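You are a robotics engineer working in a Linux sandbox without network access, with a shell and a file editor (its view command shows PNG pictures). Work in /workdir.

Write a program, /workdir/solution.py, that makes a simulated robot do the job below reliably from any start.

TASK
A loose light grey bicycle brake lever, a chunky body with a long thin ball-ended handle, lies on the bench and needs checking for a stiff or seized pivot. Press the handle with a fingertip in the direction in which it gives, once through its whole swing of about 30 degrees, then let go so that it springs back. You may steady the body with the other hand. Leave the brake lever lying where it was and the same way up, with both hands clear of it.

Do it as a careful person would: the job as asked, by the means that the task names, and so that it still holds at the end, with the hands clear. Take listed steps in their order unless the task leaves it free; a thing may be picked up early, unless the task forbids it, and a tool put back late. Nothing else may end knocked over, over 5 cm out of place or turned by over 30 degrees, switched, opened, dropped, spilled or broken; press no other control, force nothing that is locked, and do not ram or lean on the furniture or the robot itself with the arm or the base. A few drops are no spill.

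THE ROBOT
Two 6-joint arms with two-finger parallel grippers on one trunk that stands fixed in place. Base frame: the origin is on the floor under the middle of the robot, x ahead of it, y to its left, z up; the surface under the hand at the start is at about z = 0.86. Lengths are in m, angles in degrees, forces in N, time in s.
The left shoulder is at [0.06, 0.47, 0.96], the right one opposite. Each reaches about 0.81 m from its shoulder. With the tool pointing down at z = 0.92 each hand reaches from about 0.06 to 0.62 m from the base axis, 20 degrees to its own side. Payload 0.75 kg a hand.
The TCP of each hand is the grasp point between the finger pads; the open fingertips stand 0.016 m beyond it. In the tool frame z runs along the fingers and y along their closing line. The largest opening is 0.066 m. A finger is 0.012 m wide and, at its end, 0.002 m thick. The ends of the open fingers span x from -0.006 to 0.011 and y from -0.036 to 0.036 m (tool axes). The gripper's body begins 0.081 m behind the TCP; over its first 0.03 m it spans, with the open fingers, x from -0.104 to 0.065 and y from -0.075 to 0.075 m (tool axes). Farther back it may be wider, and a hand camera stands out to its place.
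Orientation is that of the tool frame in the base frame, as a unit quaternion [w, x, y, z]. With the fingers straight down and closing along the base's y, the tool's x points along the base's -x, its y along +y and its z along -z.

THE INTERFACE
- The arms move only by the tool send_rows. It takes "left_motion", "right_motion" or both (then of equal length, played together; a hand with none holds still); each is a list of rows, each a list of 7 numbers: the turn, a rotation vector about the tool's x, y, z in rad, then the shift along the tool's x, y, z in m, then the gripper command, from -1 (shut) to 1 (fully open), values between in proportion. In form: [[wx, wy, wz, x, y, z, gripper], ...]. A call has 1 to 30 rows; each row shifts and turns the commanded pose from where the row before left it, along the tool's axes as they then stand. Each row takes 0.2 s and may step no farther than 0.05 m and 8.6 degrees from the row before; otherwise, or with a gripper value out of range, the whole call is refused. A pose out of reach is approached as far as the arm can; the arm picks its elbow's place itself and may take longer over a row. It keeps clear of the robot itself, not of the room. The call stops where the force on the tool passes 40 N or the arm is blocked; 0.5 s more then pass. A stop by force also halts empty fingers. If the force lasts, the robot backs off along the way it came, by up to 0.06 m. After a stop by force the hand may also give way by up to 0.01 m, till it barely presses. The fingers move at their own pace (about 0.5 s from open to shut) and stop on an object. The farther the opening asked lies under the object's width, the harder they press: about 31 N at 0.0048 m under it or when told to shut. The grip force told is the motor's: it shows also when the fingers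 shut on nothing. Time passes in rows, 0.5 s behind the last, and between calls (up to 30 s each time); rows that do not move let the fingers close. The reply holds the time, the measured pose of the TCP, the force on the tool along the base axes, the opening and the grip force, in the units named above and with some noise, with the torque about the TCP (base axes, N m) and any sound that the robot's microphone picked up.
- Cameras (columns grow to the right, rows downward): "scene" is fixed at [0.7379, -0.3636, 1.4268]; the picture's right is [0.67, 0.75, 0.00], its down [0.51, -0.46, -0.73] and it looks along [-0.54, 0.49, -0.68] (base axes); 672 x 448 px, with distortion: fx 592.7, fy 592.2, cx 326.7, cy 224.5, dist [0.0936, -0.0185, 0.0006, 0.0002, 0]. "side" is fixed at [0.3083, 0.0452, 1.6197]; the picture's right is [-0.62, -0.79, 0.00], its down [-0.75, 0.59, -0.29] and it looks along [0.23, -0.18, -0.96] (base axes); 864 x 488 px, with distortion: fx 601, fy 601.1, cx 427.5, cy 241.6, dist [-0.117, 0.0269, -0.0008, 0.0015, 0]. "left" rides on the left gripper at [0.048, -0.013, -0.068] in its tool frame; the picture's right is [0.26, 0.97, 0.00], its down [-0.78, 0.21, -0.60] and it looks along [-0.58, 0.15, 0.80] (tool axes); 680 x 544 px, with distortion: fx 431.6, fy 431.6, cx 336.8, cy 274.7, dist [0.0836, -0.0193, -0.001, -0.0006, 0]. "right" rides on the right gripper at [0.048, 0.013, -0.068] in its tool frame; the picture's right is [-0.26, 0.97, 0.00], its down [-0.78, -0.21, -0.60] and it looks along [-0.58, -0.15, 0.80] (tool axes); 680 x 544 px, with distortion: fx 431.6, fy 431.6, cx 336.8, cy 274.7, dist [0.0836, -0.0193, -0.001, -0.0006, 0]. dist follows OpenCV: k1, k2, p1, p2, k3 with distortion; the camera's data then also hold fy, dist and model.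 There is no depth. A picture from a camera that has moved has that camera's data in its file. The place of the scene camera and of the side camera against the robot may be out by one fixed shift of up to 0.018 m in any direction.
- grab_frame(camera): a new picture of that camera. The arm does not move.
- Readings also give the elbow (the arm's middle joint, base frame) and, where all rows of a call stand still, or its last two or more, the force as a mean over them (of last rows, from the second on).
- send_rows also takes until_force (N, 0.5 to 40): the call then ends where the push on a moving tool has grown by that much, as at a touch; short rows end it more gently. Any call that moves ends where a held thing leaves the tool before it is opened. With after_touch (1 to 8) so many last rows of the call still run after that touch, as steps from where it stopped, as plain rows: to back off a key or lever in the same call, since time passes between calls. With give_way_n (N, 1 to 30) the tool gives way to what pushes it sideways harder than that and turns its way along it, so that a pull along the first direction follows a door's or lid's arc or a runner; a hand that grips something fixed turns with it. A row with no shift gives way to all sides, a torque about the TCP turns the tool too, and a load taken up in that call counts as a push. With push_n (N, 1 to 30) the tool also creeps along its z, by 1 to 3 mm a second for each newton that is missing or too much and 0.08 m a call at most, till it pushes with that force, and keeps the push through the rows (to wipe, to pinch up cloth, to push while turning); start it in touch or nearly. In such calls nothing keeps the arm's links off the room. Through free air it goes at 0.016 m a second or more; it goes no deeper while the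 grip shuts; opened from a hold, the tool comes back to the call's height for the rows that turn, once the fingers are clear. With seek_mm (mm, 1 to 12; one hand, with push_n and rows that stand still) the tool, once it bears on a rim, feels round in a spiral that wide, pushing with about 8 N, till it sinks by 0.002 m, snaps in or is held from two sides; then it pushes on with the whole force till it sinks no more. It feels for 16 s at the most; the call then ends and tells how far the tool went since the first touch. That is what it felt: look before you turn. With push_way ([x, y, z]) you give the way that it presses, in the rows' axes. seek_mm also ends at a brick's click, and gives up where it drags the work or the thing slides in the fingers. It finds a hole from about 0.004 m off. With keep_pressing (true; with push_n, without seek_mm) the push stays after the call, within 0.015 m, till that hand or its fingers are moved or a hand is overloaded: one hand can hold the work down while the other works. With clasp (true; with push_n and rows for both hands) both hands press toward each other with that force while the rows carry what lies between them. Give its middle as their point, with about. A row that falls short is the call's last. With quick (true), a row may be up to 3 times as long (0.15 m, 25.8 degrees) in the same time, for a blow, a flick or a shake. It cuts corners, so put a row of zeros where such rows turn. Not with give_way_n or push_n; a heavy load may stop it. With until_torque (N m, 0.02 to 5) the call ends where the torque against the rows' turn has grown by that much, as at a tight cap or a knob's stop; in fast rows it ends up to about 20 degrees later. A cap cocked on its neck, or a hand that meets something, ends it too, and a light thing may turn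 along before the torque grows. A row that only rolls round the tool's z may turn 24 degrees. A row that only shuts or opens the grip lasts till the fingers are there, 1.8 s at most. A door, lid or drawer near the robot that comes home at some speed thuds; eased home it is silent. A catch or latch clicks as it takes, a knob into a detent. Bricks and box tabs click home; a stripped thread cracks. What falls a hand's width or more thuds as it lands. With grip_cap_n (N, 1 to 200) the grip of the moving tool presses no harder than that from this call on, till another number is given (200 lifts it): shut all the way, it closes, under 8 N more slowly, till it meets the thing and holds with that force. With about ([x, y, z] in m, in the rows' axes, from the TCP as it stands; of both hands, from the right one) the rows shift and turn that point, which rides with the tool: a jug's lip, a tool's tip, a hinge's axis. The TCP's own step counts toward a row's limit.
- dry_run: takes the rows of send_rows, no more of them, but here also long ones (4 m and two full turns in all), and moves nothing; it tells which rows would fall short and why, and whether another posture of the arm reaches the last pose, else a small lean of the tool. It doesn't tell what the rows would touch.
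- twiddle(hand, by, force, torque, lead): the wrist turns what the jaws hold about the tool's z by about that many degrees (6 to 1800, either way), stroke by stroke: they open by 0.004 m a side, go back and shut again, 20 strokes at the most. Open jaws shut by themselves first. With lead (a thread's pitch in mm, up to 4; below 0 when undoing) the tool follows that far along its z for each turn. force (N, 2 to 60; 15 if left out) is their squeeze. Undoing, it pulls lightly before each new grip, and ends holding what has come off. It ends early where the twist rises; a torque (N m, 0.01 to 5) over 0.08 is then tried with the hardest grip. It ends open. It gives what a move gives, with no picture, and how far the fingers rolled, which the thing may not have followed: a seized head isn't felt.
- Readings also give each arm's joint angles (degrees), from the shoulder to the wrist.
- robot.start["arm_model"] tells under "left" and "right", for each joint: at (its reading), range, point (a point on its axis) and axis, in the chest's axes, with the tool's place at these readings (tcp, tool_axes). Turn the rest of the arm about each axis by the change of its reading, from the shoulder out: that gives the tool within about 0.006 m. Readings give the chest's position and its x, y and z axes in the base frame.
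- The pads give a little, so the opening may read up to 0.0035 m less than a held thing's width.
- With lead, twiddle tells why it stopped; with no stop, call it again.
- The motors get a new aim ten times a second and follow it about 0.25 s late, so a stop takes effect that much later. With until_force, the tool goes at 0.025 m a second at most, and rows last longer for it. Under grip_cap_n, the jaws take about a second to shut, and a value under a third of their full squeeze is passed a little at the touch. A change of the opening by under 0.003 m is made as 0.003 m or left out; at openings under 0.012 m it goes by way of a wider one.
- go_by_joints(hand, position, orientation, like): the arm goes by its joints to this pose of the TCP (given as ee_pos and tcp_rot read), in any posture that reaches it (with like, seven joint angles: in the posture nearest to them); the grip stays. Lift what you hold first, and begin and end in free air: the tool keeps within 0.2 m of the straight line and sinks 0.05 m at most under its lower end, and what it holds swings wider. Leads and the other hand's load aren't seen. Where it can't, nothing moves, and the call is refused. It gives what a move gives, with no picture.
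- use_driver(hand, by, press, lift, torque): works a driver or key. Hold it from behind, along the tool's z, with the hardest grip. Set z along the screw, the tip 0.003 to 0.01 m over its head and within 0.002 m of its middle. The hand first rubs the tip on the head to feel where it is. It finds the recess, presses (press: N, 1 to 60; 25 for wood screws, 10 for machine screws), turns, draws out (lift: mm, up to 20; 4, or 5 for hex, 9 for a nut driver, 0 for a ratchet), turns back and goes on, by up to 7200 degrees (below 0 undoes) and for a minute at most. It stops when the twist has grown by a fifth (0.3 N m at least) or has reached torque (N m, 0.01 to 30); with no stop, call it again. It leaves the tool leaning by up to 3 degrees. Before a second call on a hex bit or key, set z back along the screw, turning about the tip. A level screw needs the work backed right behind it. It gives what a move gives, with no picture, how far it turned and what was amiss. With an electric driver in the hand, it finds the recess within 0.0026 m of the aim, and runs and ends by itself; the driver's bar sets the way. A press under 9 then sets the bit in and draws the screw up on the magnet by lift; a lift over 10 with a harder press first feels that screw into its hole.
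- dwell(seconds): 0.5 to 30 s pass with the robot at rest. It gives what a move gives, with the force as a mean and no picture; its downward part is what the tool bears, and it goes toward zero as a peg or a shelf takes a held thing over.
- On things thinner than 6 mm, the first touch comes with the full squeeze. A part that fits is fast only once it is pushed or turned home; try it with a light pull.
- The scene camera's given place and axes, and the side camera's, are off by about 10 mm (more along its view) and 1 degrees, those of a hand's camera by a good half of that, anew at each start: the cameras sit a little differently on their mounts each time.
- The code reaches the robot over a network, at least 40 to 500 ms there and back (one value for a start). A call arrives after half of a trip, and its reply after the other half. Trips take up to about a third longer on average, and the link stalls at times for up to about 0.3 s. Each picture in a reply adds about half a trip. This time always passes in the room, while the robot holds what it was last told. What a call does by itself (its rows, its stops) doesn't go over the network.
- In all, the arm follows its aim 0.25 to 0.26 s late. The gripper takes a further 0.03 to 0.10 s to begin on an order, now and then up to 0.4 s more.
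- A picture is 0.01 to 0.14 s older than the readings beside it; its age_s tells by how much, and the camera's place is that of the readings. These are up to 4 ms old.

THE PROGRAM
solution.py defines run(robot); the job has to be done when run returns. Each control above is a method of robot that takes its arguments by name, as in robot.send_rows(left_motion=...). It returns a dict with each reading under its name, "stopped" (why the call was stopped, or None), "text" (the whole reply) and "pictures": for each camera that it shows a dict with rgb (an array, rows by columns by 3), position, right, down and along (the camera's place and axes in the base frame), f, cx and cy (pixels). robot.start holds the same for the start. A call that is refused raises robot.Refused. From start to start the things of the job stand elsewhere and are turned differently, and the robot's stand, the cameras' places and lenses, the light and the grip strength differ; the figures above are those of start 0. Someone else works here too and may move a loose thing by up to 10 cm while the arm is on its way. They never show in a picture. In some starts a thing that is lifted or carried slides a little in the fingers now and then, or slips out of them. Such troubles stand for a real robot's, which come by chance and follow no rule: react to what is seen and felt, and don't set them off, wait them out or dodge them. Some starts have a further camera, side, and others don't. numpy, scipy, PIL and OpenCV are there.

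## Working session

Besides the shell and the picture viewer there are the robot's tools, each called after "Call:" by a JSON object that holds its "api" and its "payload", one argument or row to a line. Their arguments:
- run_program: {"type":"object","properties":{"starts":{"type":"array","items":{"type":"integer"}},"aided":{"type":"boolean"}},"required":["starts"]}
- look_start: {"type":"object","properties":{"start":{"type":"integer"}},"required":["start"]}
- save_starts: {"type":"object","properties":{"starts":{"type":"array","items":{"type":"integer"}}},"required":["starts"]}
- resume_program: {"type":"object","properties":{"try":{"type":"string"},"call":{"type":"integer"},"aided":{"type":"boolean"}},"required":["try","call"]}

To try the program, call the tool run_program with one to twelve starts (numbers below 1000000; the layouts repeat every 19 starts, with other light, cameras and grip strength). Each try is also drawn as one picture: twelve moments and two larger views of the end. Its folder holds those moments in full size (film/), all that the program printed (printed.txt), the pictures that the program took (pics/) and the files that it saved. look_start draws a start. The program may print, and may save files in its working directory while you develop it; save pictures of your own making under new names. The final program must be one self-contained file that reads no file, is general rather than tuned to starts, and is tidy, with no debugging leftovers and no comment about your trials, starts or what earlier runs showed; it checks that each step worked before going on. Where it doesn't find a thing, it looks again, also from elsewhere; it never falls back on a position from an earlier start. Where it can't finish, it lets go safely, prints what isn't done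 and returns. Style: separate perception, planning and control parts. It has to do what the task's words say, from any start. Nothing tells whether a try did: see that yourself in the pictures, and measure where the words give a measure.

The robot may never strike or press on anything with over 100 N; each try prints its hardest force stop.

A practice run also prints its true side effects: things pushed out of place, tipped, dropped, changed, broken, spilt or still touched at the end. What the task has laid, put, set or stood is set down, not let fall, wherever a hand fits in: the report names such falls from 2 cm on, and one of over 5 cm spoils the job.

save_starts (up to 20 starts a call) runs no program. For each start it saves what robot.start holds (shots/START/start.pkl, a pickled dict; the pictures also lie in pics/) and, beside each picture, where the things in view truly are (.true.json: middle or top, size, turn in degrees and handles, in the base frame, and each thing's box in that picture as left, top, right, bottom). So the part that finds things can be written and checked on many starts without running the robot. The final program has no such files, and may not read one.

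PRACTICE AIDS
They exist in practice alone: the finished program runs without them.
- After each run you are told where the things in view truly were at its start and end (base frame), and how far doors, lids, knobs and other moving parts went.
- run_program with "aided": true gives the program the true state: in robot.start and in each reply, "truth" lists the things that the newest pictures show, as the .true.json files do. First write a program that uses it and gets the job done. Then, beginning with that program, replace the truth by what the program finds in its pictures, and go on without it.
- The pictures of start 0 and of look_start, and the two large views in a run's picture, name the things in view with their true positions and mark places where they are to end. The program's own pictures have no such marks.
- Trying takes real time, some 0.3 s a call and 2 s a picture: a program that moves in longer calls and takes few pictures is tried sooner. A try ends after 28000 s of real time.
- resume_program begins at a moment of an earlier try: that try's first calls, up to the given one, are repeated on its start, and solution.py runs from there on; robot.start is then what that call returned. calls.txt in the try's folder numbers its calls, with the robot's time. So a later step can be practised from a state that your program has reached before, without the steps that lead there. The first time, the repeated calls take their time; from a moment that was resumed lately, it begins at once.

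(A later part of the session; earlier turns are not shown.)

View /workdir/work/z.png

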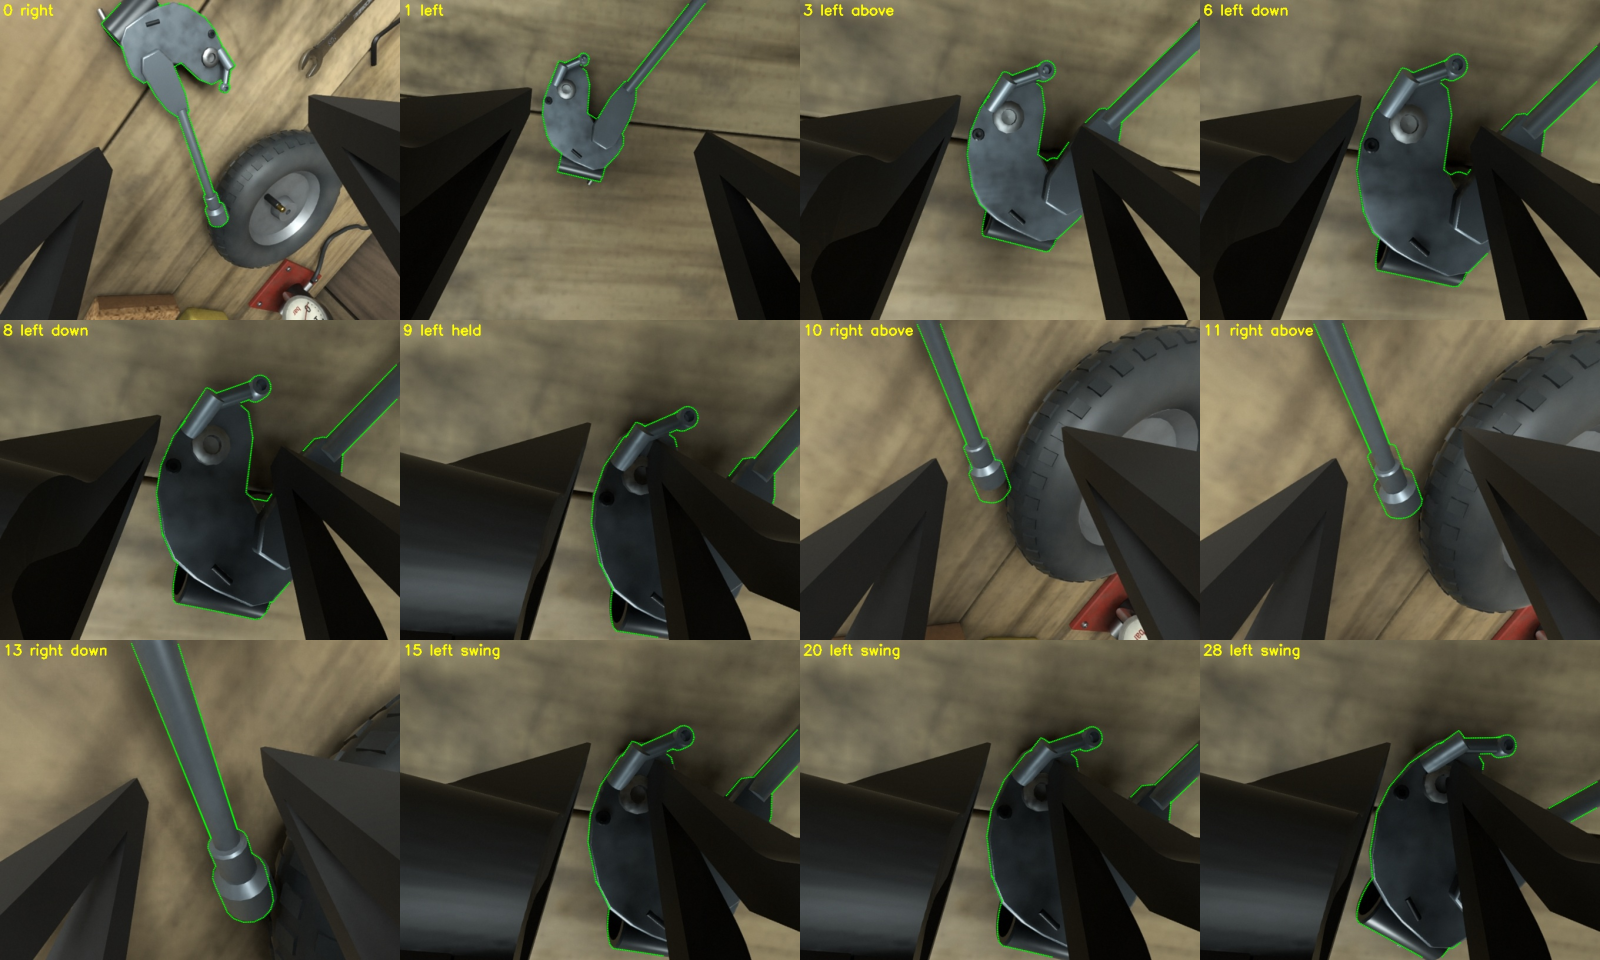

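View /workdir/runs/005_start18/film.png

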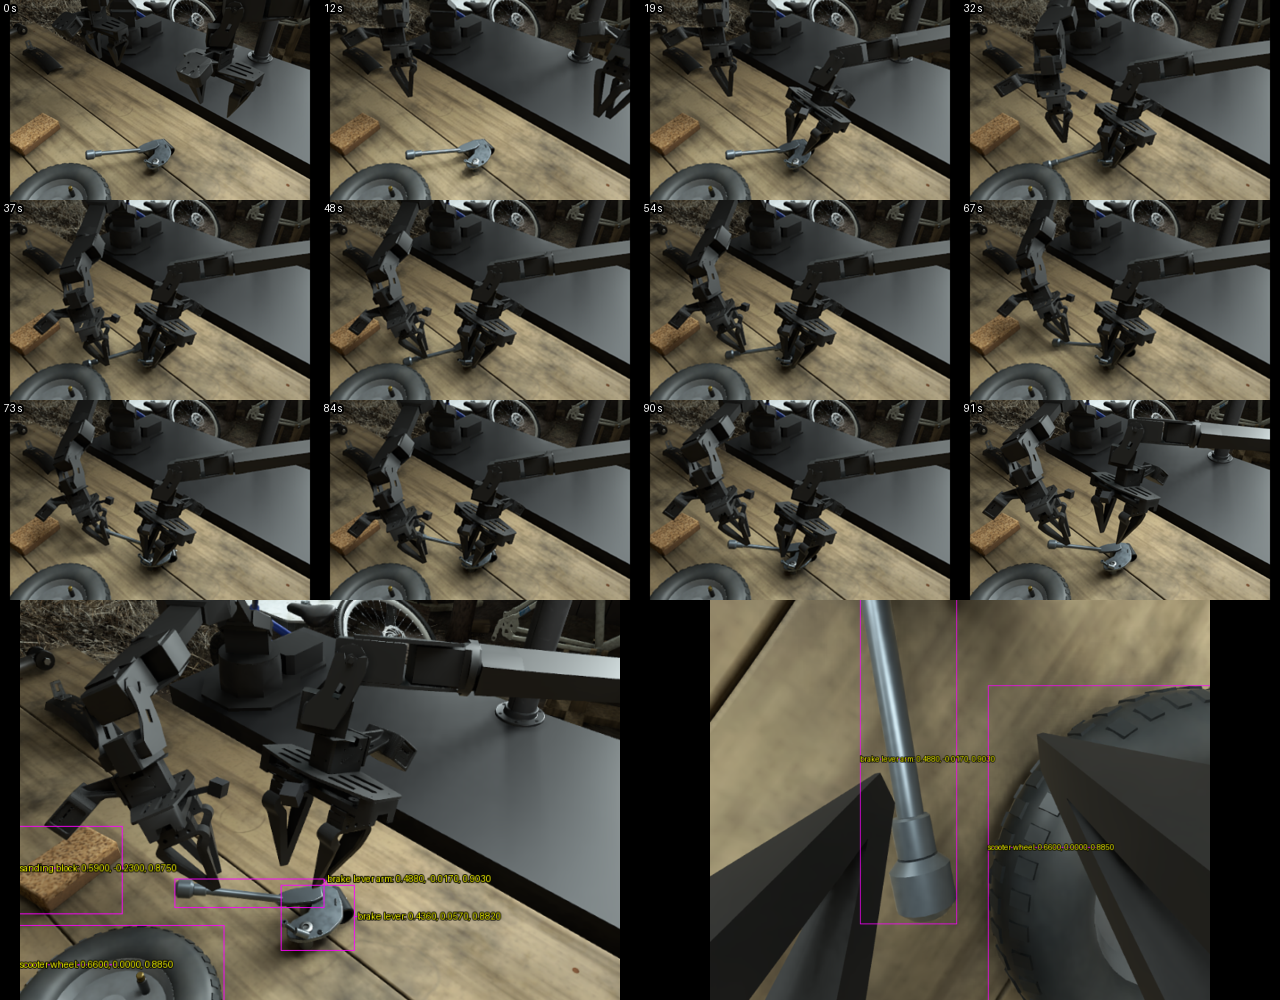

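```bash
cd /workdir/work; cat p0_head.py
```

```text
"""Check the pivot of a loose brake lever: steady its body, press its handle once, let go.

Parts: geometry and models, perception, planning, control, and the job itself.
Lengths are in metres and angles in degrees unless a name says otherwise.
"""
from dataclasses import dataclass, field, replace

import cv2
import numpy as np
from scipy.spatial.transform import Rotation

# ----------------------------------------------------------------------------
# Geometry and models
# ----------------------------------------------------------------------------

BENCH_Z = 0.86
UP = np.array([0.0, 0.0, 1.0])
FULL_OPENING = 0.066
SWING = 30.0


def rotation(vector):
    return Rotation.from_rotvec(vector, degrees=True).as_matrix()


def rotation_vector(matrix):
    return Rotation.from_matrix(matrix).as_rotvec(degrees=True)


def about_z(angle):
    return rotation(UP * angle)


def unit(vector):
    return np.asarray(vector, float) / np.linalg.norm(vector)


def wrapped(angle):
    return (angle + 180.0) % 360.0 - 180.0


def bearing(vector):
    return np.degrees(np.arctan2(vector[1], vector[0]))


@dataclass(frozen=True)
class Pose:
    p: np.ndarray
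    R: np.ndarray

    def __matmul__(self, other):
        return Pose(self.p + self.R @ other.p, self.R @ other.R)

    def inverse(self):
        return Pose(-self.R.T @ self.p, self.R.T)

    def apply(self, points):
        return np.asarray(points) @ self.R.T + self.p

    def shifted(self, shift):
        return Pose(self.p + shift, self.R)


def ring(centre, axis, radius):
    axis = unit(axis)
    u = unit(np.cross(axis, UP if abs(axis[2]) < 0.9 else (1, 0, 0)))
    t = np.linspace(0, 2 * np.pi, 16, endpoint=False)[:, None]
    return np.asarray(centre) + radius * (np.cos(t) * u + np.sin(t) * np.cross(axis, u))


def cylinder(a, b, radius):
    axis = np.subtract(b, a)
    return np.vstack([ring(a, axis, radius), ring(b, axis, radius)])


def prism(outline, low, high):
    return np.array([(x, y, z) for z in (low, high) for x, y in outline])


# The lever as convex pieces, in millimetres. Its frame has the origin on the bench
# under the pivot, x from the clamp tube toward the tip of the plate's wing and z up.
# The handle gives clockwise as seen from above, away from the wing.
PLATE = np.array([(-35.7, 10.6), (-34.4, 1.6), (-22.0, -8.3), (-14.3, -12.0), (-6.7, -11.5),
                  (1.5, 12.8), (8.1, 19.2), (30.5, 19.5), (40.3, 22.9), (45.2, 31.9),
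                  (39.6, 43.1), (26.9, 50.5), (14.4, 53.9), (3.4, 54.1), (-12.2, 49.6),
                  (-20.5, 44.6), (-28.3, 32.8)])
HANDLE_ROOT = np.array([(-19.6, 2.4), (-14.1, 14.2), (-1.7, 14.2), (22.2, 2.2), (34.3, -6.9),
                        (29.7, -16.4), (19.6, -17.0), (5.2, -13.6), (-14.9, -5.1)])
ROD_START, ROD_END = np.array([27.4, -9.7, 34.1]), np.array([127.0, -76.1, 54.4])
ROD_WAY = unit(ROD_END - ROD_START)
BODY = [piece / 1000 for piece in (
    prism(PLATE[[0, 1, 2, 3, 4, 5, 6, 14, 15, 16]], 22.9, 28.6),
    prism(PLATE[6:15], 22.9, 28.6),
    cylinder((-29.9, 37.7, 13.7), (-35.6, 1.1, 13.9), 12.2),
    cylinder((23.6, 37.2, 0.5), (23.6, 37.2, 31.9), 7.6),
    cylinder((0, 0, 0.5), (0, 0, 24), 5.6),
    cylinder((27.4, 45.8, 30.1), (39.8, 40.2, 39.8), 3.9),
    cylinder((37.7, 40.1, 37.2), (44.7, 26.6, 40.4), 2.9),
    cylinder((44.5, 25.9, 38.8), (44.5, 25.9, 43.3), 3.8))]
HANDLE = [piece / 1000 for piece in (
    prism(HANDLE_ROOT, 29.9, 35.5),
    cylinder(ROD_START, ROD_END - 34 * ROD_WAY, 4.5),
    cylinder(ROD_END - 34 * ROD_WAY, ROD_END - 19 * ROD_WAY, 6.7),
    np.vstack([cylinder(ROD_END - 19 * ROD_WAY, ROD_END - 3.3 * ROD_WAY, 9.6),
               ring(ROD_END, ROD_WAY, 6.0)]))]
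LEVER_MIDDLE = np.array([0.03, 0.0, 0.03])
FINGERTIP = np.array([0.0054, 0.0, 0.0154])


def lever_pieces(swing):
    turn = about_z(-swing)
    return BODY + [piece @ turn.T for piece in HANDLE]


def finger_pieces(opening, length=0.04):
    """Both fingers in the tool frame, from their tips back by that length."""
    tip = np.array([(x, y, 15.4) for x in (0.5, 10.3) for y in (-0.5, 1.1)]) / 1000
    back = np.array([(x, y, -24.0) for x in (-12.7, 18.6) for y in (2.8, 17.0)]) / 1000
    finger = np.vstack([tip, tip + (back - tip) * length / 0.0394]) + (0, opening / 2, 0)
    return [finger, finger * (1, -1, 1)]


@dataclass(frozen=True)
class Lever:
    """Where the lever lies, and how far its handle is pressed."""
    place: np.ndarray
    yaw: float
    swing: float = 0.0

    @property
    def pose(self):
        return Pose(self.place, about_z(self.yaw))
```

```bash
cd /workdir/work; cat p1_perc.py
```

```text
# ----------------------------------------------------------------------------
# Perception
# ----------------------------------------------------------------------------

class View:
    """One picture with its lens, its stated pose and the maps that edges are sought in."""

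    def __init__(self, picture):
        axes = np.array([picture["right"], picture["down"], picture["along"]], float).T
        self.pose = Pose(np.array(picture["position"], float), Rotation.from_matrix(axes).as_matrix())
        self.focal = np.array([picture["f"], picture.get("fy", picture["f"])])
        self.centre = np.array([picture["cx"], picture["cy"]])
        self.distortion = np.array(picture.get("dist", np.zeros(5)), float)
        self.colour = cv2.GaussianBlur(np.asarray(picture["rgb"], np.float32), (0, 0), 0.8)
        self.size = np.array(self.colour.shape[1::-1])
        # Wood is much warmer in colour than grey metal, in light as in shadow.
        self.warmth = np.log((self.colour[..., 0] + 4) / (self.colour[..., 2] + 4))
        self.hidden = np.zeros(self.warmth.shape, np.uint8)

    def project(self, points):
        """Pixels of points that are given in the camera's frame."""
        xy = points[..., :2] / np.maximum(points[..., 2:], 0.005)
        x, y = xy[..., 0], xy[..., 1]
        r2 = np.minimum(x * x + y * y, 1.6)
        k1, k2, p1, p2, k3 = self.distortion
        gain = 1 + r2 * (k1 + r2 * (k2 + r2 * k3))
        bent = np.stack([x * gain + 2 * p1 * x * y + p2 * (r2 + 2 * x * x),
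                         y * gain + p1 * (r2 + 2 * y * y) + 2 * p2 * x * y], -1)
        return np.clip(bent * self.focal + self.centre, -8000, 8000)

    def mask(self, pieces):
        mask = np.zeros(self.warmth.shape, np.uint8)
        for piece in pieces:
            fill_hull(mask, self.project(piece))
        return mask

    def hide(self, pieces):
        """Leave out what these pieces, given in the camera's frame, cover."""
        self.hidden |= cv2.dilate(self.mask(pieces), np.ones((9, 9), np.uint8))

    def lookup(self, image, pixels):
        column, row = np.clip(np.round(pixels).astype(int), 0, self.size - 1).T
        return image[row, column]


def fill_hull(image, pixels):
    hull = cv2.convexHull(pixels.astype(np.float32))[:, 0]
    cv2.fillConvexPoly(image, np.round(hull * 16).astype(np.int32), 1, cv2.LINE_8, 4)


def sample(image, pixels):
    pixels = pixels.astype(np.float32)
    return cv2.remap(image, pixels[..., 0], pixels[..., 1], cv2.INTER_LINEAR, borderMode=cv2.BORDER_REPLICATE)


class Outline:
    """Points on the visible silhouette of convex pieces that are given in a camera's frame."""

    def __init__(self, view, pieces, spacing=3.0):
        corners = np.vstack(pieces)
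        pixels = view.project(corners)
        rows, offset = [], 0
        for index, piece in enumerate(pieces):
            own = pixels[offset:offset + len(piece)].astype(np.float32)
            hull = cv2.convexHull(own, returnPoints=False).ravel() + offset
            offset += len(piece)
            sides = pixels[np.roll(hull, -1)] - pixels[hull]
            lengths = np.linalg.norm(sides, axis=1) + 1e-9
            ends = np.cumsum(lengths)
            along = np.arange(0, ends[-1], spacing)
            k = np.searchsorted(ends, along)
            rows.append(np.column_stack([hull[k], np.roll(hull, -1)[k], 1 - (ends[k] - along) / lengths[k],
                                         sides[k, 1] / lengths[k], -sides[k, 0] / lengths[k],
                                         np.full(len(k), index)]))
        self.rows = np.vstack(rows)
        at, covered = view.project(self.points(corners)), view.mask(pieces)
        keep = (at > 5).all(1) & (at < view.size - 5).all(1) & (view.lookup(view.hidden, at) == 0)
        for distance in (2, 4):
            keep &= view.lookup(covered, at + distance * self.normals) == 0
        self.rows, self.pixels = self.rows[keep], at[keep]

    @property
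    def normals(self):
        return self.rows[:, 3:5]

    @property
    def piece(self):
        return self.rows[:, 5].astype(int)

    def points(self, corners):
        share = self.rows[:, 2:3]
        return corners[self.rows[:, 0].astype(int)] * (1 - share) + corners[self.rows[:, 1].astype(int)] * share


def find_edges(view, outline, reach, cue, least_step):
    """Along each normal, the offset of the edge at which the cue rises outward, and whether there is one."""
    offsets = np.arange(-reach - 4, reach + 4.1, 0.5)
    pixels = outline.pixels[:, None] + offsets[None, :, None] * outline.normals[:, None]
    sums = np.cumsum(sample(cue, pixels), axis=1)
    colour = sample(view.colour, pixels)
    k = np.arange(8, len(offsets) - 8)
    step = ((sums[:, k + 7] - sums[:, k + 1]) - (sums[:, k - 2] - sums[:, k - 8])) / 6
    sharpness = np.linalg.norm(colour[:, k + 1] - colour[:, k - 1], axis=2)
    nearness = np.exp(-0.5 * (offsets[k] / reach) ** 2)
    best = (np.clip(step, 0, 2 * least_step) ** 2 * np.sqrt(sharpness) * nearness).argmax(1)
    return offsets[k][best], step[np.arange(len(best)), best] > least_step


@dataclass
class Fit:
    values: np.ndarray
    sigma: np.ndarray
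    shown: np.ndarray
    matched: np.ndarray

    def share(self, pieces=slice(None)):
        """How much of the outline of these pieces lies on edges in the picture."""
        return self.matched[pieces].sum() / max(self.shown[pieces].sum(), 1)


def fit_outline(view, pieces_at, guess, spread, reaches, cue, least_step, start=None):
    """Move a model till its silhouette lies on the picture's edges.

    pieces_at(values) gives the model in the camera's frame; guess and spread are the
    values' prior, and reaches the search ranges in pixels, one for each round.
    """
    guess, spread = np.array(guess, float), np.array(spread, float)
    values = guess.copy() if start is None else np.array(start, float)
    count = len(pieces_at(values))
    fit = Fit(values, spread, np.zeros(count), np.zeros(count))
    for reach in reaches:
        outline = Outline(view, pieces_at(values))
        if len(outline.rows) < 10:
            break
        offset, found = find_edges(view, outline, reach, cue, least_step)

        def along_normals(trial):
            return (view.project(outline.points(np.vstack(pieces_at(trial)))) * outline.normals).sum(1)

        here = along_normals(values)
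        slopes = np.column_stack([(along_normals(values + 0.001 * nudge) - here) / 0.001
                                  for nudge in np.diag(spread)])
        scale, change = max(1.0, reach / 3), np.zeros(len(values))
        for _ in range(4):
            weights = found / (1 + ((offset - slopes @ change) / scale) ** 2) / (2 * scale) ** 2
            normal = slopes.T @ (slopes * weights[:, None]) + np.eye(len(values))
            change = np.linalg.solve(normal, slopes.T @ (weights * offset) + (guess - values) / spread)
        values = values + change * spread
        close = found & (np.abs(offset - slopes @ change) < 1.6)
        fit = Fit(values, spread * np.sqrt(np.diag(np.linalg.inv(normal))),
                  np.bincount(outline.piece, minlength=count), np.bincount(outline.piece, close, count))
    return fit


def calibrate_mount(view, stated, opening):
    """The hand camera's true pose in the tool frame, from the fingers in its picture, or None."""
    fingers = finger_pieces(opening, 0.09)

    def mount_at(values):
        return Pose(stated.p + values[:3], rotation(values[3:]) @ stated.R)

    def pieces_at(values):
        return [mount_at(values).inverse().apply(finger) for finger in fingers]

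    brightness = np.log(view.colour[..., 0] + 12)
    view.hidden[int(0.8 * view.size[1]):] = 1
    fits = [fit_outline(view, pieces_at, np.zeros(6), [0.005] * 3 + [0.5] * 3,
                        (45, 35, 25, 15, 8, 5, 3, 3), brightness, 0.25, start=[x, 0, z, 0, 0, 0])
            for x, z in ((0, 0), (0.007, 0.007), (-0.007, -0.007), (0.007, -0.007), (-0.007, 0.007))]
    view.hidden[:] = 0
    best = max(fits, key=Fit.share)
    return mount_at(best.values) if min(best.share(0), best.share(1)) > 0.55 else None


BODY_PIECES, HANDLE_PIECES = slice(0, len(BODY)), slice(len(BODY), None)


@dataclass
class Sighting:
    """The lever as one picture shows it, with the turn that corrects the camera's stated axes."""
    lever: Lever
    skew: np.ndarray
    fit: Fit

    @property
    def quality(self):
        return min(self.fit.share(BODY_PIECES), self.fit.share(HANDLE_PIECES))

    @property
    def swing_sigma(self):
        return self.fit.sigma[4]


@dataclass(frozen=True)
class Doubt:
    """How far each part of a guess may be off."""
    place: float = 0.02
    height: float = 0.005
    yaw: float = 8.0
    swing: float = 0.01
    skew: float = 1.0


def fit_lever(view, lever, doubt, reaches, carrier=None, skew=np.zeros(3), start=None):
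    """Refine a guess of the lever in one view.

    carrier is (pose, mount): the camera sits at mount on that pose, whose axes are off by skew.
    """
    pose, mount = carrier or (view.pose, Pose(np.zeros(3), np.eye(3)))

    def pieces_at(values):
        camera = Pose(pose.p, rotation(values[5:]) @ pose.R) @ mount
        placed = camera.inverse() @ Pose(values[:3], about_z(values[3]))
        return [placed.apply(piece) for piece in lever_pieces(values[4])]

    def values_of(state):
        return [*state.place, state.yaw, state.swing, *skew]

    spread = [doubt.place, doubt.place, doubt.height, doubt.yaw, doubt.swing] + [doubt.skew] * 3
    fit = fit_outline(view, pieces_at, values_of(lever), spread, reaches, view.warmth, 0.12,
                      start=values_of(start or lever))
    return Sighting(Lever(fit.values[:3], fit.values[3], fit.values[4]), fit.values[5:], fit)


def search_lever(view, camera, middle, extent, count=4):
    """Rough places of the resting lever round a point: grey in its shape, with wood all round."""
    cell, level, half = 0.002, BENCH_Z + 0.03, 100
    steps = np.arange(-extent - 0.15, extent + 0.15, cell)
    x, y = np.meshgrid(middle[0] + steps, middle[1] + steps)
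    inside_camera = camera.inverse().apply(np.stack([x, y, np.full_like(x, level)], -1))
    pixels = view.project(inside_camera)
    seen = (pixels > 0).all(-1) & (pixels < view.size - 1).all(-1) & (inside_camera[..., 2] > 0.03)
    seen &= sample(view.hidden, pixels) == 0
    if seen.sum() < 500:
        return []
    warmth, light = sample(view.warmth, pixels), sample(view.colour, pixels).mean(-1)
    wood = seen & (light > np.median(light[seen])) & (warmth > np.percentile(warmth[seen], 40))
    wood_warmth = np.median(warmth[wood if wood.any() else seen])
    grey = np.clip((wood_warmth - warmth - 0.15) / 0.25, 0, 1)
    grey = np.where(seen, grey - 0.5, 0).astype(np.float32)

    def footprint(pieces, pose):
        stencil = np.zeros((2 * half + 1, 2 * half + 1), np.uint8)
        for piece in pieces:
            rays = pose.apply(piece) - camera.p
            on_level = camera.p + rays * ((level - camera.p[2]) / np.minimum(rays[:, 2:], -0.01))
            fill_hull(stencil, np.clip((on_level[:, :2] - pose.p[:2]) / cell + half, -500, 500))
        return stencil

    best, best_yaw = np.full(grey.shape, -9.0), np.zeros(grey.shape)
    for yaw in range(-180, 180, 5):
        pose = Pose(np.array([*middle[:2], BENCH_Z]), about_z(yaw))
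        body, rod = footprint(BODY + HANDLE[:1], pose), footprint(HANDLE[1:], pose)
        margin = 1 - cv2.dilate(body | rod, np.ones((3, 3), np.uint8))
        scores = []
        for part in (body, rod):
            around = cv2.dilate(part, np.ones((11, 11), np.uint8)) & margin
            kernel = part / max(part.sum(), 1) - around / max(around.sum(), 1)
            scores.append(cv2.filter2D(grey, -1, kernel.astype(np.float32), borderType=cv2.BORDER_CONSTANT))
        score = scores[0] + scores[1] + np.minimum(*scores)
        best_yaw[score > best] = yaw
        best = np.maximum(best, score)
    best[np.maximum(abs(x - middle[0]), abs(y - middle[1])) > extent] = -9
    found = []
    for _ in range(count):
        peak = np.unravel_index(best.argmax(), best.shape)
        found.append(Lever(np.array([x[peak], y[peak], BENCH_Z]), best_yaw[peak]))
        best[np.hypot(x - x[peak], y - y[peak]) < 0.025] = -9
    return found


def locate_lever(view, middle=(0.48, 0.03), extent=0.35):
    """The resting lever in a fixed camera's view, or None."""
    sightings = [fit_lever(view, rough, Doubt(height=0.008, skew=0.7), (10, 8, 6, 4, 3, 3))
                 for rough in search_lever(view, view.pose, middle, extent)]
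    sightings = [s for s in sightings if s.quality > 0.45 and s.fit.matched.sum() > 50]
    return max(sightings, key=lambda s: s.fit.share(), default=None)
```

```bash
cd /workdir/work; cat x_ctrl.py; cat x2.py; cat sheet.py; ls -la . ../runs ../runs/005*
```

```text
import pickle
np.set_printoptions(precision=1, suppress=True, linewidth=200)
SHOULDER={'left':np.array([.06,.47,.96]),'right':np.array([.06,-.47,.96])}
def q2R(q): return Rotation.from_quat([q[1],q[2],q[3],q[0]]).as_matrix()
def tool_axes(heading,lean,roll=0.):
    return about_z(heading)@rotation([0,-lean,0])@np.diag([-1.,1,-1])@about_z(roll)
def stretch(name,pose): return np.linalg.norm(pose.p-0.1997*pose.R[:,2]-SHOULDER[name])
STD=('time_s','left_','right_','chest')
def extra(r): return [l for l in r['text'].split('\n') if not l.startswith(STD) and 'joints allow' not in l]
LOG=[];HIST=[]
class Hand:
    def __init__(s,robot,name):
        s.robot=robot; s.name=name; s.take(robot.start); s.aim=s.read; s.grip=1.
        v=View(robot.start['pictures'][name]); s.stated=s.read.inverse()@v.pose
        s.mount=calibrate_mount(v,s.stated,s.opening); s.skew=np.zeros(3); s.lever=None
    def take(s,r):
        s.last=r; s.read=Pose(np.array(r[s.name+'_ee_pos']),q2R(r[s.name+'_tcp_rot'])); s.opening=r[s.name+'_width']; s.force=np.array(r[s.name+'_wrist_force'])
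    def rows(s,aims):
        out=[];cur=s.aim
        for a in aims:
            out.append([*map(float,np.radians(rotation_vector(cur.R.T@a.R))),*map(float,cur.R.T@(a.p-cur.p)),float(s.grip)]); cur=a
        return out
    def line(s,goal,step=.025,turn=7.,hold=1):
        rv=rotation_vector(s.aim.R.T@goal.R)
        n=max(1,int(np.ceil(np.linalg.norm(goal.p-s.aim.p)/step)),int(np.ceil(np.linalg.norm(rv)/turn)))
        return [Pose(s.aim.p+(goal.p-s.aim.p)*k/n,s.aim.R@rotation(rv*k/n)) for k in range(1,n+1)]+[goal]*hold
    def play(s,aims,tag='',**kw):
        for k in range(0,len(aims),30):
            part=aims[k:k+30]; r=s.robot.send_rows(**{s.name+'_motion':s.rows(part)},**kw); s.take(r); s.aim=part[-1]
            HIST.append((s.name,tag,s.aim.p,s.aim.R,s.read.p,s.read.R,r[s.name+'_joint angles'],s.force)); pickle.dump((s.robot.start['arm_model'],HIST),open('hist.pkl','wb'))
            print(f"t{r['time_s']:.1f} {s.name} {tag} read {s.read.p*1e3} lag {(s.read.p-s.aim.p)*1e3} {rotation_vector(s.read.R@s.aim.R.T)} wd {stretch(s.name,s.aim):.3f} F {s.force} w {s.opening*1e3:.1f} {r[s.name+'_finger_force']}",r['stopped'] or '',extra(r) or '')
            if r['stopped'] or 'short' in r['text']: s.aim=s.read; return False
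        return True
    def move(s,goal,tag='',step=.025,hold=1,**kw): return s.play(s.line(goal,step,hold=hold),tag,**kw)
    def correct(s,goal,tag='',step=.01,**kw):
        return s.move(Pose(s.aim.p+goal.p-s.read.p,goal.R@s.read.R.T@s.aim.R),tag,step,**kw)
    def to_read(s,local):
        g=s.lever.pose@local; return Pose(g.p,rotation(-s.skew)@g.R)
    def local(s): return s.lever.pose.inverse()@Pose(s.read.p,rotation(s.skew)@s.read.R)
    def look(s,doubt=None,tag='',keep=True,guess=None):
        r=s.robot.grab_frame(camera=s.name); v=View(r['pictures'][s.name]); tool=v.pose@s.stated.inverse()
        if s.mount is None: s.mount=calibrate_mount(v,s.stated,s.opening)
        v.hide([s.mount.inverse().apply(f) for f in finger_pieces(s.opening,0.08)])
        guess=guess or s.lever
        if doubt is None:
            cam=Pose(tool.p,rotation(s.skew)@tool.R)@s.mount
            gs=[fit_lever(v,c,Doubt(.02,.012,5,.01,4),(24,18,12,8,6,4,3,3),(tool,s.mount),s.skew) for c in search_lever(v,cam,guess.place,0.12,3)]
            g=max(gs,key=lambda g:g.fit.share())
        else: g=fit_lever(v,guess,doubt,(30,22,16,12,8,6,4,3,3),(tool,s.mount),s.skew)
        T={t['name']:t for t in r.get('truth',[])}
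        tr=(T.get('brake lever arm',{}).get('now'),T.get('brake lever',{}).get('centre'),T.get('brake lever',{}).get('yaw'),T.get('brake lever',{}).get('tilt'))
        if keep: s.lever,s.skew=g.lever,g.skew
        print(f"   look {s.name} {tag} {g.lever.place*1e3} yaw {g.lever.yaw:.1f} sw {g.lever.swing:.1f}+-{g.swing_sigma:.1f} skew {g.skew} q {g.fit.share(BODY_PIECES):.2f} {g.fit.share(HANDLE_PIECES):.2f} n{g.fit.matched.sum():.0f} local {s.local().p*1e3} truth {tr}")
        cam=Pose(tool.p,rotation(g.skew)@tool.R)@s.mount; im=np.ascontiguousarray(r['pictures'][s.name]['rgb'][...,::-1])
        for p in Outline(v,[(cam.inverse()@g.lever.pose).apply(q) for q in lever_pieces(g.lever.swing)]).pixels: cv2.circle(im,tuple(int(a) for a in np.round(p*16)),10,(0,255,0),-1,16,4)
        cv2.putText(im,f'{len(LOG)} {s.name} {tag}',(5,25),0,.8,(0,255,255),2); cv2.imwrite(f'ov{len(LOG):02d}.jpg',im); LOG.append(0)
        return g
    def servo(s,local,tag,tol=.0015,n=4,look=True):
        for i in range(n):
            s.correct(s.to_read(local),tag)
            if look: s.look(Doubt(.006,.006,1.5,.01,1.5),tag)
            if np.linalg.norm(s.local().p-local.p)<tol: break
def truth(robot,tag=''):
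    T={t['name']:t for t in robot.grab_frame(camera='scene').get('truth',[])}
    print('   TRUTH',tag,T.get('brake lever arm',{}).get('now'),[T.get('brake lever',{}).get(k) for k in('centre','yaw','tilt')])
def tip_pose(tip,R): return Pose(np.array(tip)-R@FINGERTIP,R)
def run(robot):
    L,R=Hand(robot,'left'),Hand(robot,'right')
    lever=locate_lever(View(robot.start['pictures']['scene'])).lever; lever=replace(lever,place=np.array([*lever.place[:2],BENCH_Z]))
    L.lever=R.lever=lever
    n=np.array([.555,.832,0]); c=(ROD_START+72*ROD_WAY)/1e3
    L.move(Pose(np.array([.3,.25,1.05]),tool_axes(-5,30,90)))
    axr=tool_axes(56,25,90)
    R.move(R.to_read(tip_pose([0.0,0.0,0.15],axr)),'view'); R.look()
    R.move(R.to_read(tip_pose([0.05,-0.15,0.15],axr)),'park')
    axl=tool_axes(-5,30,180); g=np.array([.023,.0355,.018])
    L.move(L.to_read(tip_pose(g+[-0.01,0,0.11],axl)),'view'); L.look()
    L.grip=2*0.046/0.066-1
    L.servo(tip_pose(g+[0.0,0,0.045],axl),'above',n=3)
    L.servo(tip_pose(g+[0.0,0,0.0],axl),'down',n=4)
    L.grip=-1; L.move(L.aim,'shut',hold=8); L.look(Doubt(.006,.006,3,.01,1.5),'held')
    R.grip=2*0.04/0.066-1
    far=lambda tip,R_:tip_pose(tip-R_[:,1]*np.sign(R_[:,1]@n)*0.02,R_)
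    tip=c+n*0.018-[0,0,0.012]
    R.servo(far(tip+[0,0,0.05],axr),'above',n=2)
    R.servo(far(tip,axr),'down',n=3)
    R.move(R.aim.shifted(UP*0.012),'preload')
    z=R.read.p[2]; p0=R.read.p; t0=c+n*0.018
    way=R.lever.pose.R
    for k in range(1,19):
        t=about_z(-k*2.4)@t0
        goal=Pose(p0+way@(t-t0),R.read.R)
        R.correct(goal,'push%d'%k,step=.003,hold=2)
        g=L.look(Doubt(.003,.003,2,5,1),'swing')
        T={t['name']:t for t in R.last['truth']}
        if g.lever.swing>29.5 and k>14: break
    for j in range(k-2,-1,-2):
        t=about_z(-j*2.4)@t0
        R.correct(Pose(p0+way@(t-t0),R.read.R),'back',step=.003,hold=2); g=L.look(Doubt(.003,.003,2,8,1),'swing')
    R.move(R.aim.shifted(UP*0.1),'up')
    L.grip=2*0.046/0.066-1; L.move(L.aim,'open',hold=5)
    L.move(L.aim.shifted(UP*0.1),'up'); truth(robot)
import sys,glob,cv2,numpy as np
d=glob.glob(f'/workdir/runs/{sys.argv[1]}*')[0]; fs=sorted(glob.glob(d+'/ov*.jpg'))
if len(sys.argv)>2: fs=[fs[int(k)] for k in sys.argv[2:]]
n=4 if len(fs)>6 else 3; w=1600//n
ims=[cv2.resize(cv2.imread(f),(w,int(w*.8)),interpolation=cv2.INTER_AREA) for f in fs]
while len(ims)%n: ims.append(ims[0]*0)
cv2.imwrite('/workdir/work/z.png',np.vstack([np.hstack(ims[r:r+n]) for r in range(0,len(ims),n)]))
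.:
total 37428
drwxr-xr-x 2 agent agent     4096 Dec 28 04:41 .
drwxr-xr-x 7 agent agent     4096 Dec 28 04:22 ..
-rw-r--r-- 1 agent agent     1591 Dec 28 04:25 e2.py
-rw-r--r-- 1 agent agent     2769 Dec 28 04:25 exp_common.py
-rw-r--r-- 1 agent agent     3439 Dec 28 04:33 fitf.py
-rw-r--r-- 1 agent agent     5349 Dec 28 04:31 fitm.py
-rw-r--r-- 1 agent agent     1300 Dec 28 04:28 geo.py
-rw-r--r-- 1 agent agent    17290 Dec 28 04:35 lib.py
-rw-r--r-- 1 agent agent     1586 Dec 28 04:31 model.pkl
-rw-r--r-- 1 agent agent     1315 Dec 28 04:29 o1.py
-rw-r--r-- 1 agent agent     4548 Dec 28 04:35 p0_head.py
-rw-r--r-- 1 agent agent    12742 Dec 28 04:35 p1_perc.py
-rw-r--r-- 1 agent agent 27758422 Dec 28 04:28 sfm.pkl
-rw-r--r-- 1 agent agent     2684 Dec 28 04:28 sfm.py
-rw-r--r-- 1 agent agent      434 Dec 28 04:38 sheet.py
-rw-r--r-- 1 agent agent  4190021 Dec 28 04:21 sheet_scene.png
-rw-r--r-- 1 agent agent  4541890 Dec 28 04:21 sheet_side.png
-rw-r--r-- 1 agent agent     1120 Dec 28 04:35 t1.py
-rw-r--r-- 1 agent agent      994 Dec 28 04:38 x1.py
-rw-r--r-- 1 agent agent     1797 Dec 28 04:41 x2.py
-rw-r--r-- 1 agent agent     5017 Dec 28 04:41 x_ctrl.py
-rw-r--r-- 1 agent agent  1717602 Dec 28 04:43 z.png

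../runs:
total 24
drwxr-xr-x 6 agent agent 4096 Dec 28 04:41 .
drwxr-xr-x 7 agent agent 4096 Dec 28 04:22 ..
drwxr-xr-x 4 agent agent 4096 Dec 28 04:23 002_start0
drwxr-xr-x 4 agent agent 4096 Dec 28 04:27 003_start4
drwxr-xr-x 4 agent agent 4096 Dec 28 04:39 004_start4
drwxr-xr-x 4 agent agent 4096 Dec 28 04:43 005_start18

../runs/005_start18:
total 4476
drwxr-xr-x 4 agent agent    4096 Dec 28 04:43 .
drwxr-xr-x 6 agent agent    4096 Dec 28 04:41 ..
-rw-r--r-- 1 agent agent    1851 Jan  1  1970 calls.txt
drwxr-xr-x 2 agent agent    4096 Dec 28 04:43 film
-rw-r--r-- 1 agent agent 1468910 Jan  1  1970 film.png
-rw-r--r-- 1 agent agent   22772 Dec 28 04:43 hist.pkl
-rw-r--r-- 1 agent agent   92943 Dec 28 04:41 ov00.jpg
-rw-r--r-- 1 agent agent   71314 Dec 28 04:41 ov01.jpg
-rw-r--r-- 1 agent agent   74683 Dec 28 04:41 ov02.jpg
-rw-r--r-- 1 agent agent   75292 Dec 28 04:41 ov03.jpg
-rw-r--r-- 1 agent agent   74253 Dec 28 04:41 ov04.jpg
-rw-r--r-- 1 agent agent   73103 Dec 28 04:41 ov05.jpg
-rw-r--r-- 1 agent agent   74169 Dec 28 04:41 ov06.jpg
-rw-r--r-- 1 agent agent   74438 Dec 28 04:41 ov07.jpg
-rw-r--r-- 1 agent agent   73859 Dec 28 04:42 ov08.jpg
-rw-r--r-- 1 agent agent   67615 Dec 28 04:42 ov09.jpg
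-rw-r--r-- 1 agent agent   74834 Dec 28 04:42 ov10.jpg
-rw-r--r-- 1 agent agent   72860 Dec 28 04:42 ov11.jpg
-rw-r--r-- 1 agent agent   69400 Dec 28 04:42 ov12.jpg
-rw-r--r-- 1 agent agent   69826 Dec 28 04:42 ov13.jpg
-rw-r--r-- 1 agent agent   70592 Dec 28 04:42 ov14.jpg
-rw-r--r-- 1 agent agent   68284 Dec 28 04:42 ov15.jpg
-rw-r--r-- 1 agent agent   68437 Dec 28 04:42 ov16.jpg
-rw-r--r-- 1 agent agent   67661 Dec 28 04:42 ov17.jpg
-rw-r--r-- 1 agent agent   68560 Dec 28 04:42 ov18.jpg
-rw-r--r-- 1 agent agent   68307 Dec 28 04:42 ov19.jpg
-rw-r--r-- 1 agent agent   68677 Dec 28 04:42 ov20.jpg
-rw-r--r-- 1 agent agent   67730 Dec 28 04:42 ov21.jpg
-rw-r--r-- 1 agent agent   67500 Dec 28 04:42 ov22.jpg
-rw-r--r-- 1 agent agent   68617 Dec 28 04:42 ov23.jpg
-rw-r--r-- 1 agent agent   67547 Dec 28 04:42 ov24.jpg
-rw-r--r-- 1 agent agent   68894 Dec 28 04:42 ov25.jpg
-rw-r--r-- 1 agent agent   68436 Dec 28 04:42 ov26.jpg
-rw-r--r-- 1 agent agent   67780 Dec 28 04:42 ov27.jpg
-rw-r--r-- 1 agent agent   67976 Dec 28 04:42 ov28.jpg
-rw-r--r-- 1 agent agent   69119 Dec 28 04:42 ov29.jpg
-rw-r--r-- 1 agent agent   68699 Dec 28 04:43 ov30.jpg
-rw-r--r-- 1 agent agent   67722 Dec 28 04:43 ov31.jpg
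-rw-r--r-- 1 agent agent   67300 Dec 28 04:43 ov32.jpg
-rw-r--r-- 1 agent agent   67736 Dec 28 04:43 ov33.jpg
-rw-r--r-- 1 agent agent   67914 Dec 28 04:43 ov34.jpg
-rw-r--r-- 1 agent agent   67293 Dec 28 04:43 ov35.jpg
-rw-r--r-- 1 agent agent   67341 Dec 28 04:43 ov36.jpg
-rw-r--r-- 1 agent agent   66813 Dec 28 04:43 ov37.jpg
-rw-r--r-- 1 agent agent   67439 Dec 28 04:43 ov38.jpg
-rw-r--r-- 1 agent agent   67512 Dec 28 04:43 ov39.jpg
-rw-r--r-- 1 agent agent   67791 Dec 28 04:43 ov40.jpg
-rw-r--r-- 1 agent agent   68152 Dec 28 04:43 ov41.jpg
drwxr-xr-x 2 agent agent    4096 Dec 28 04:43 pics
-rw-r--r-- 1 agent agent   15256 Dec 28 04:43 printed.txt
-rw-r--r-- 1 agent agent   24104 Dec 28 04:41 solution.py
```

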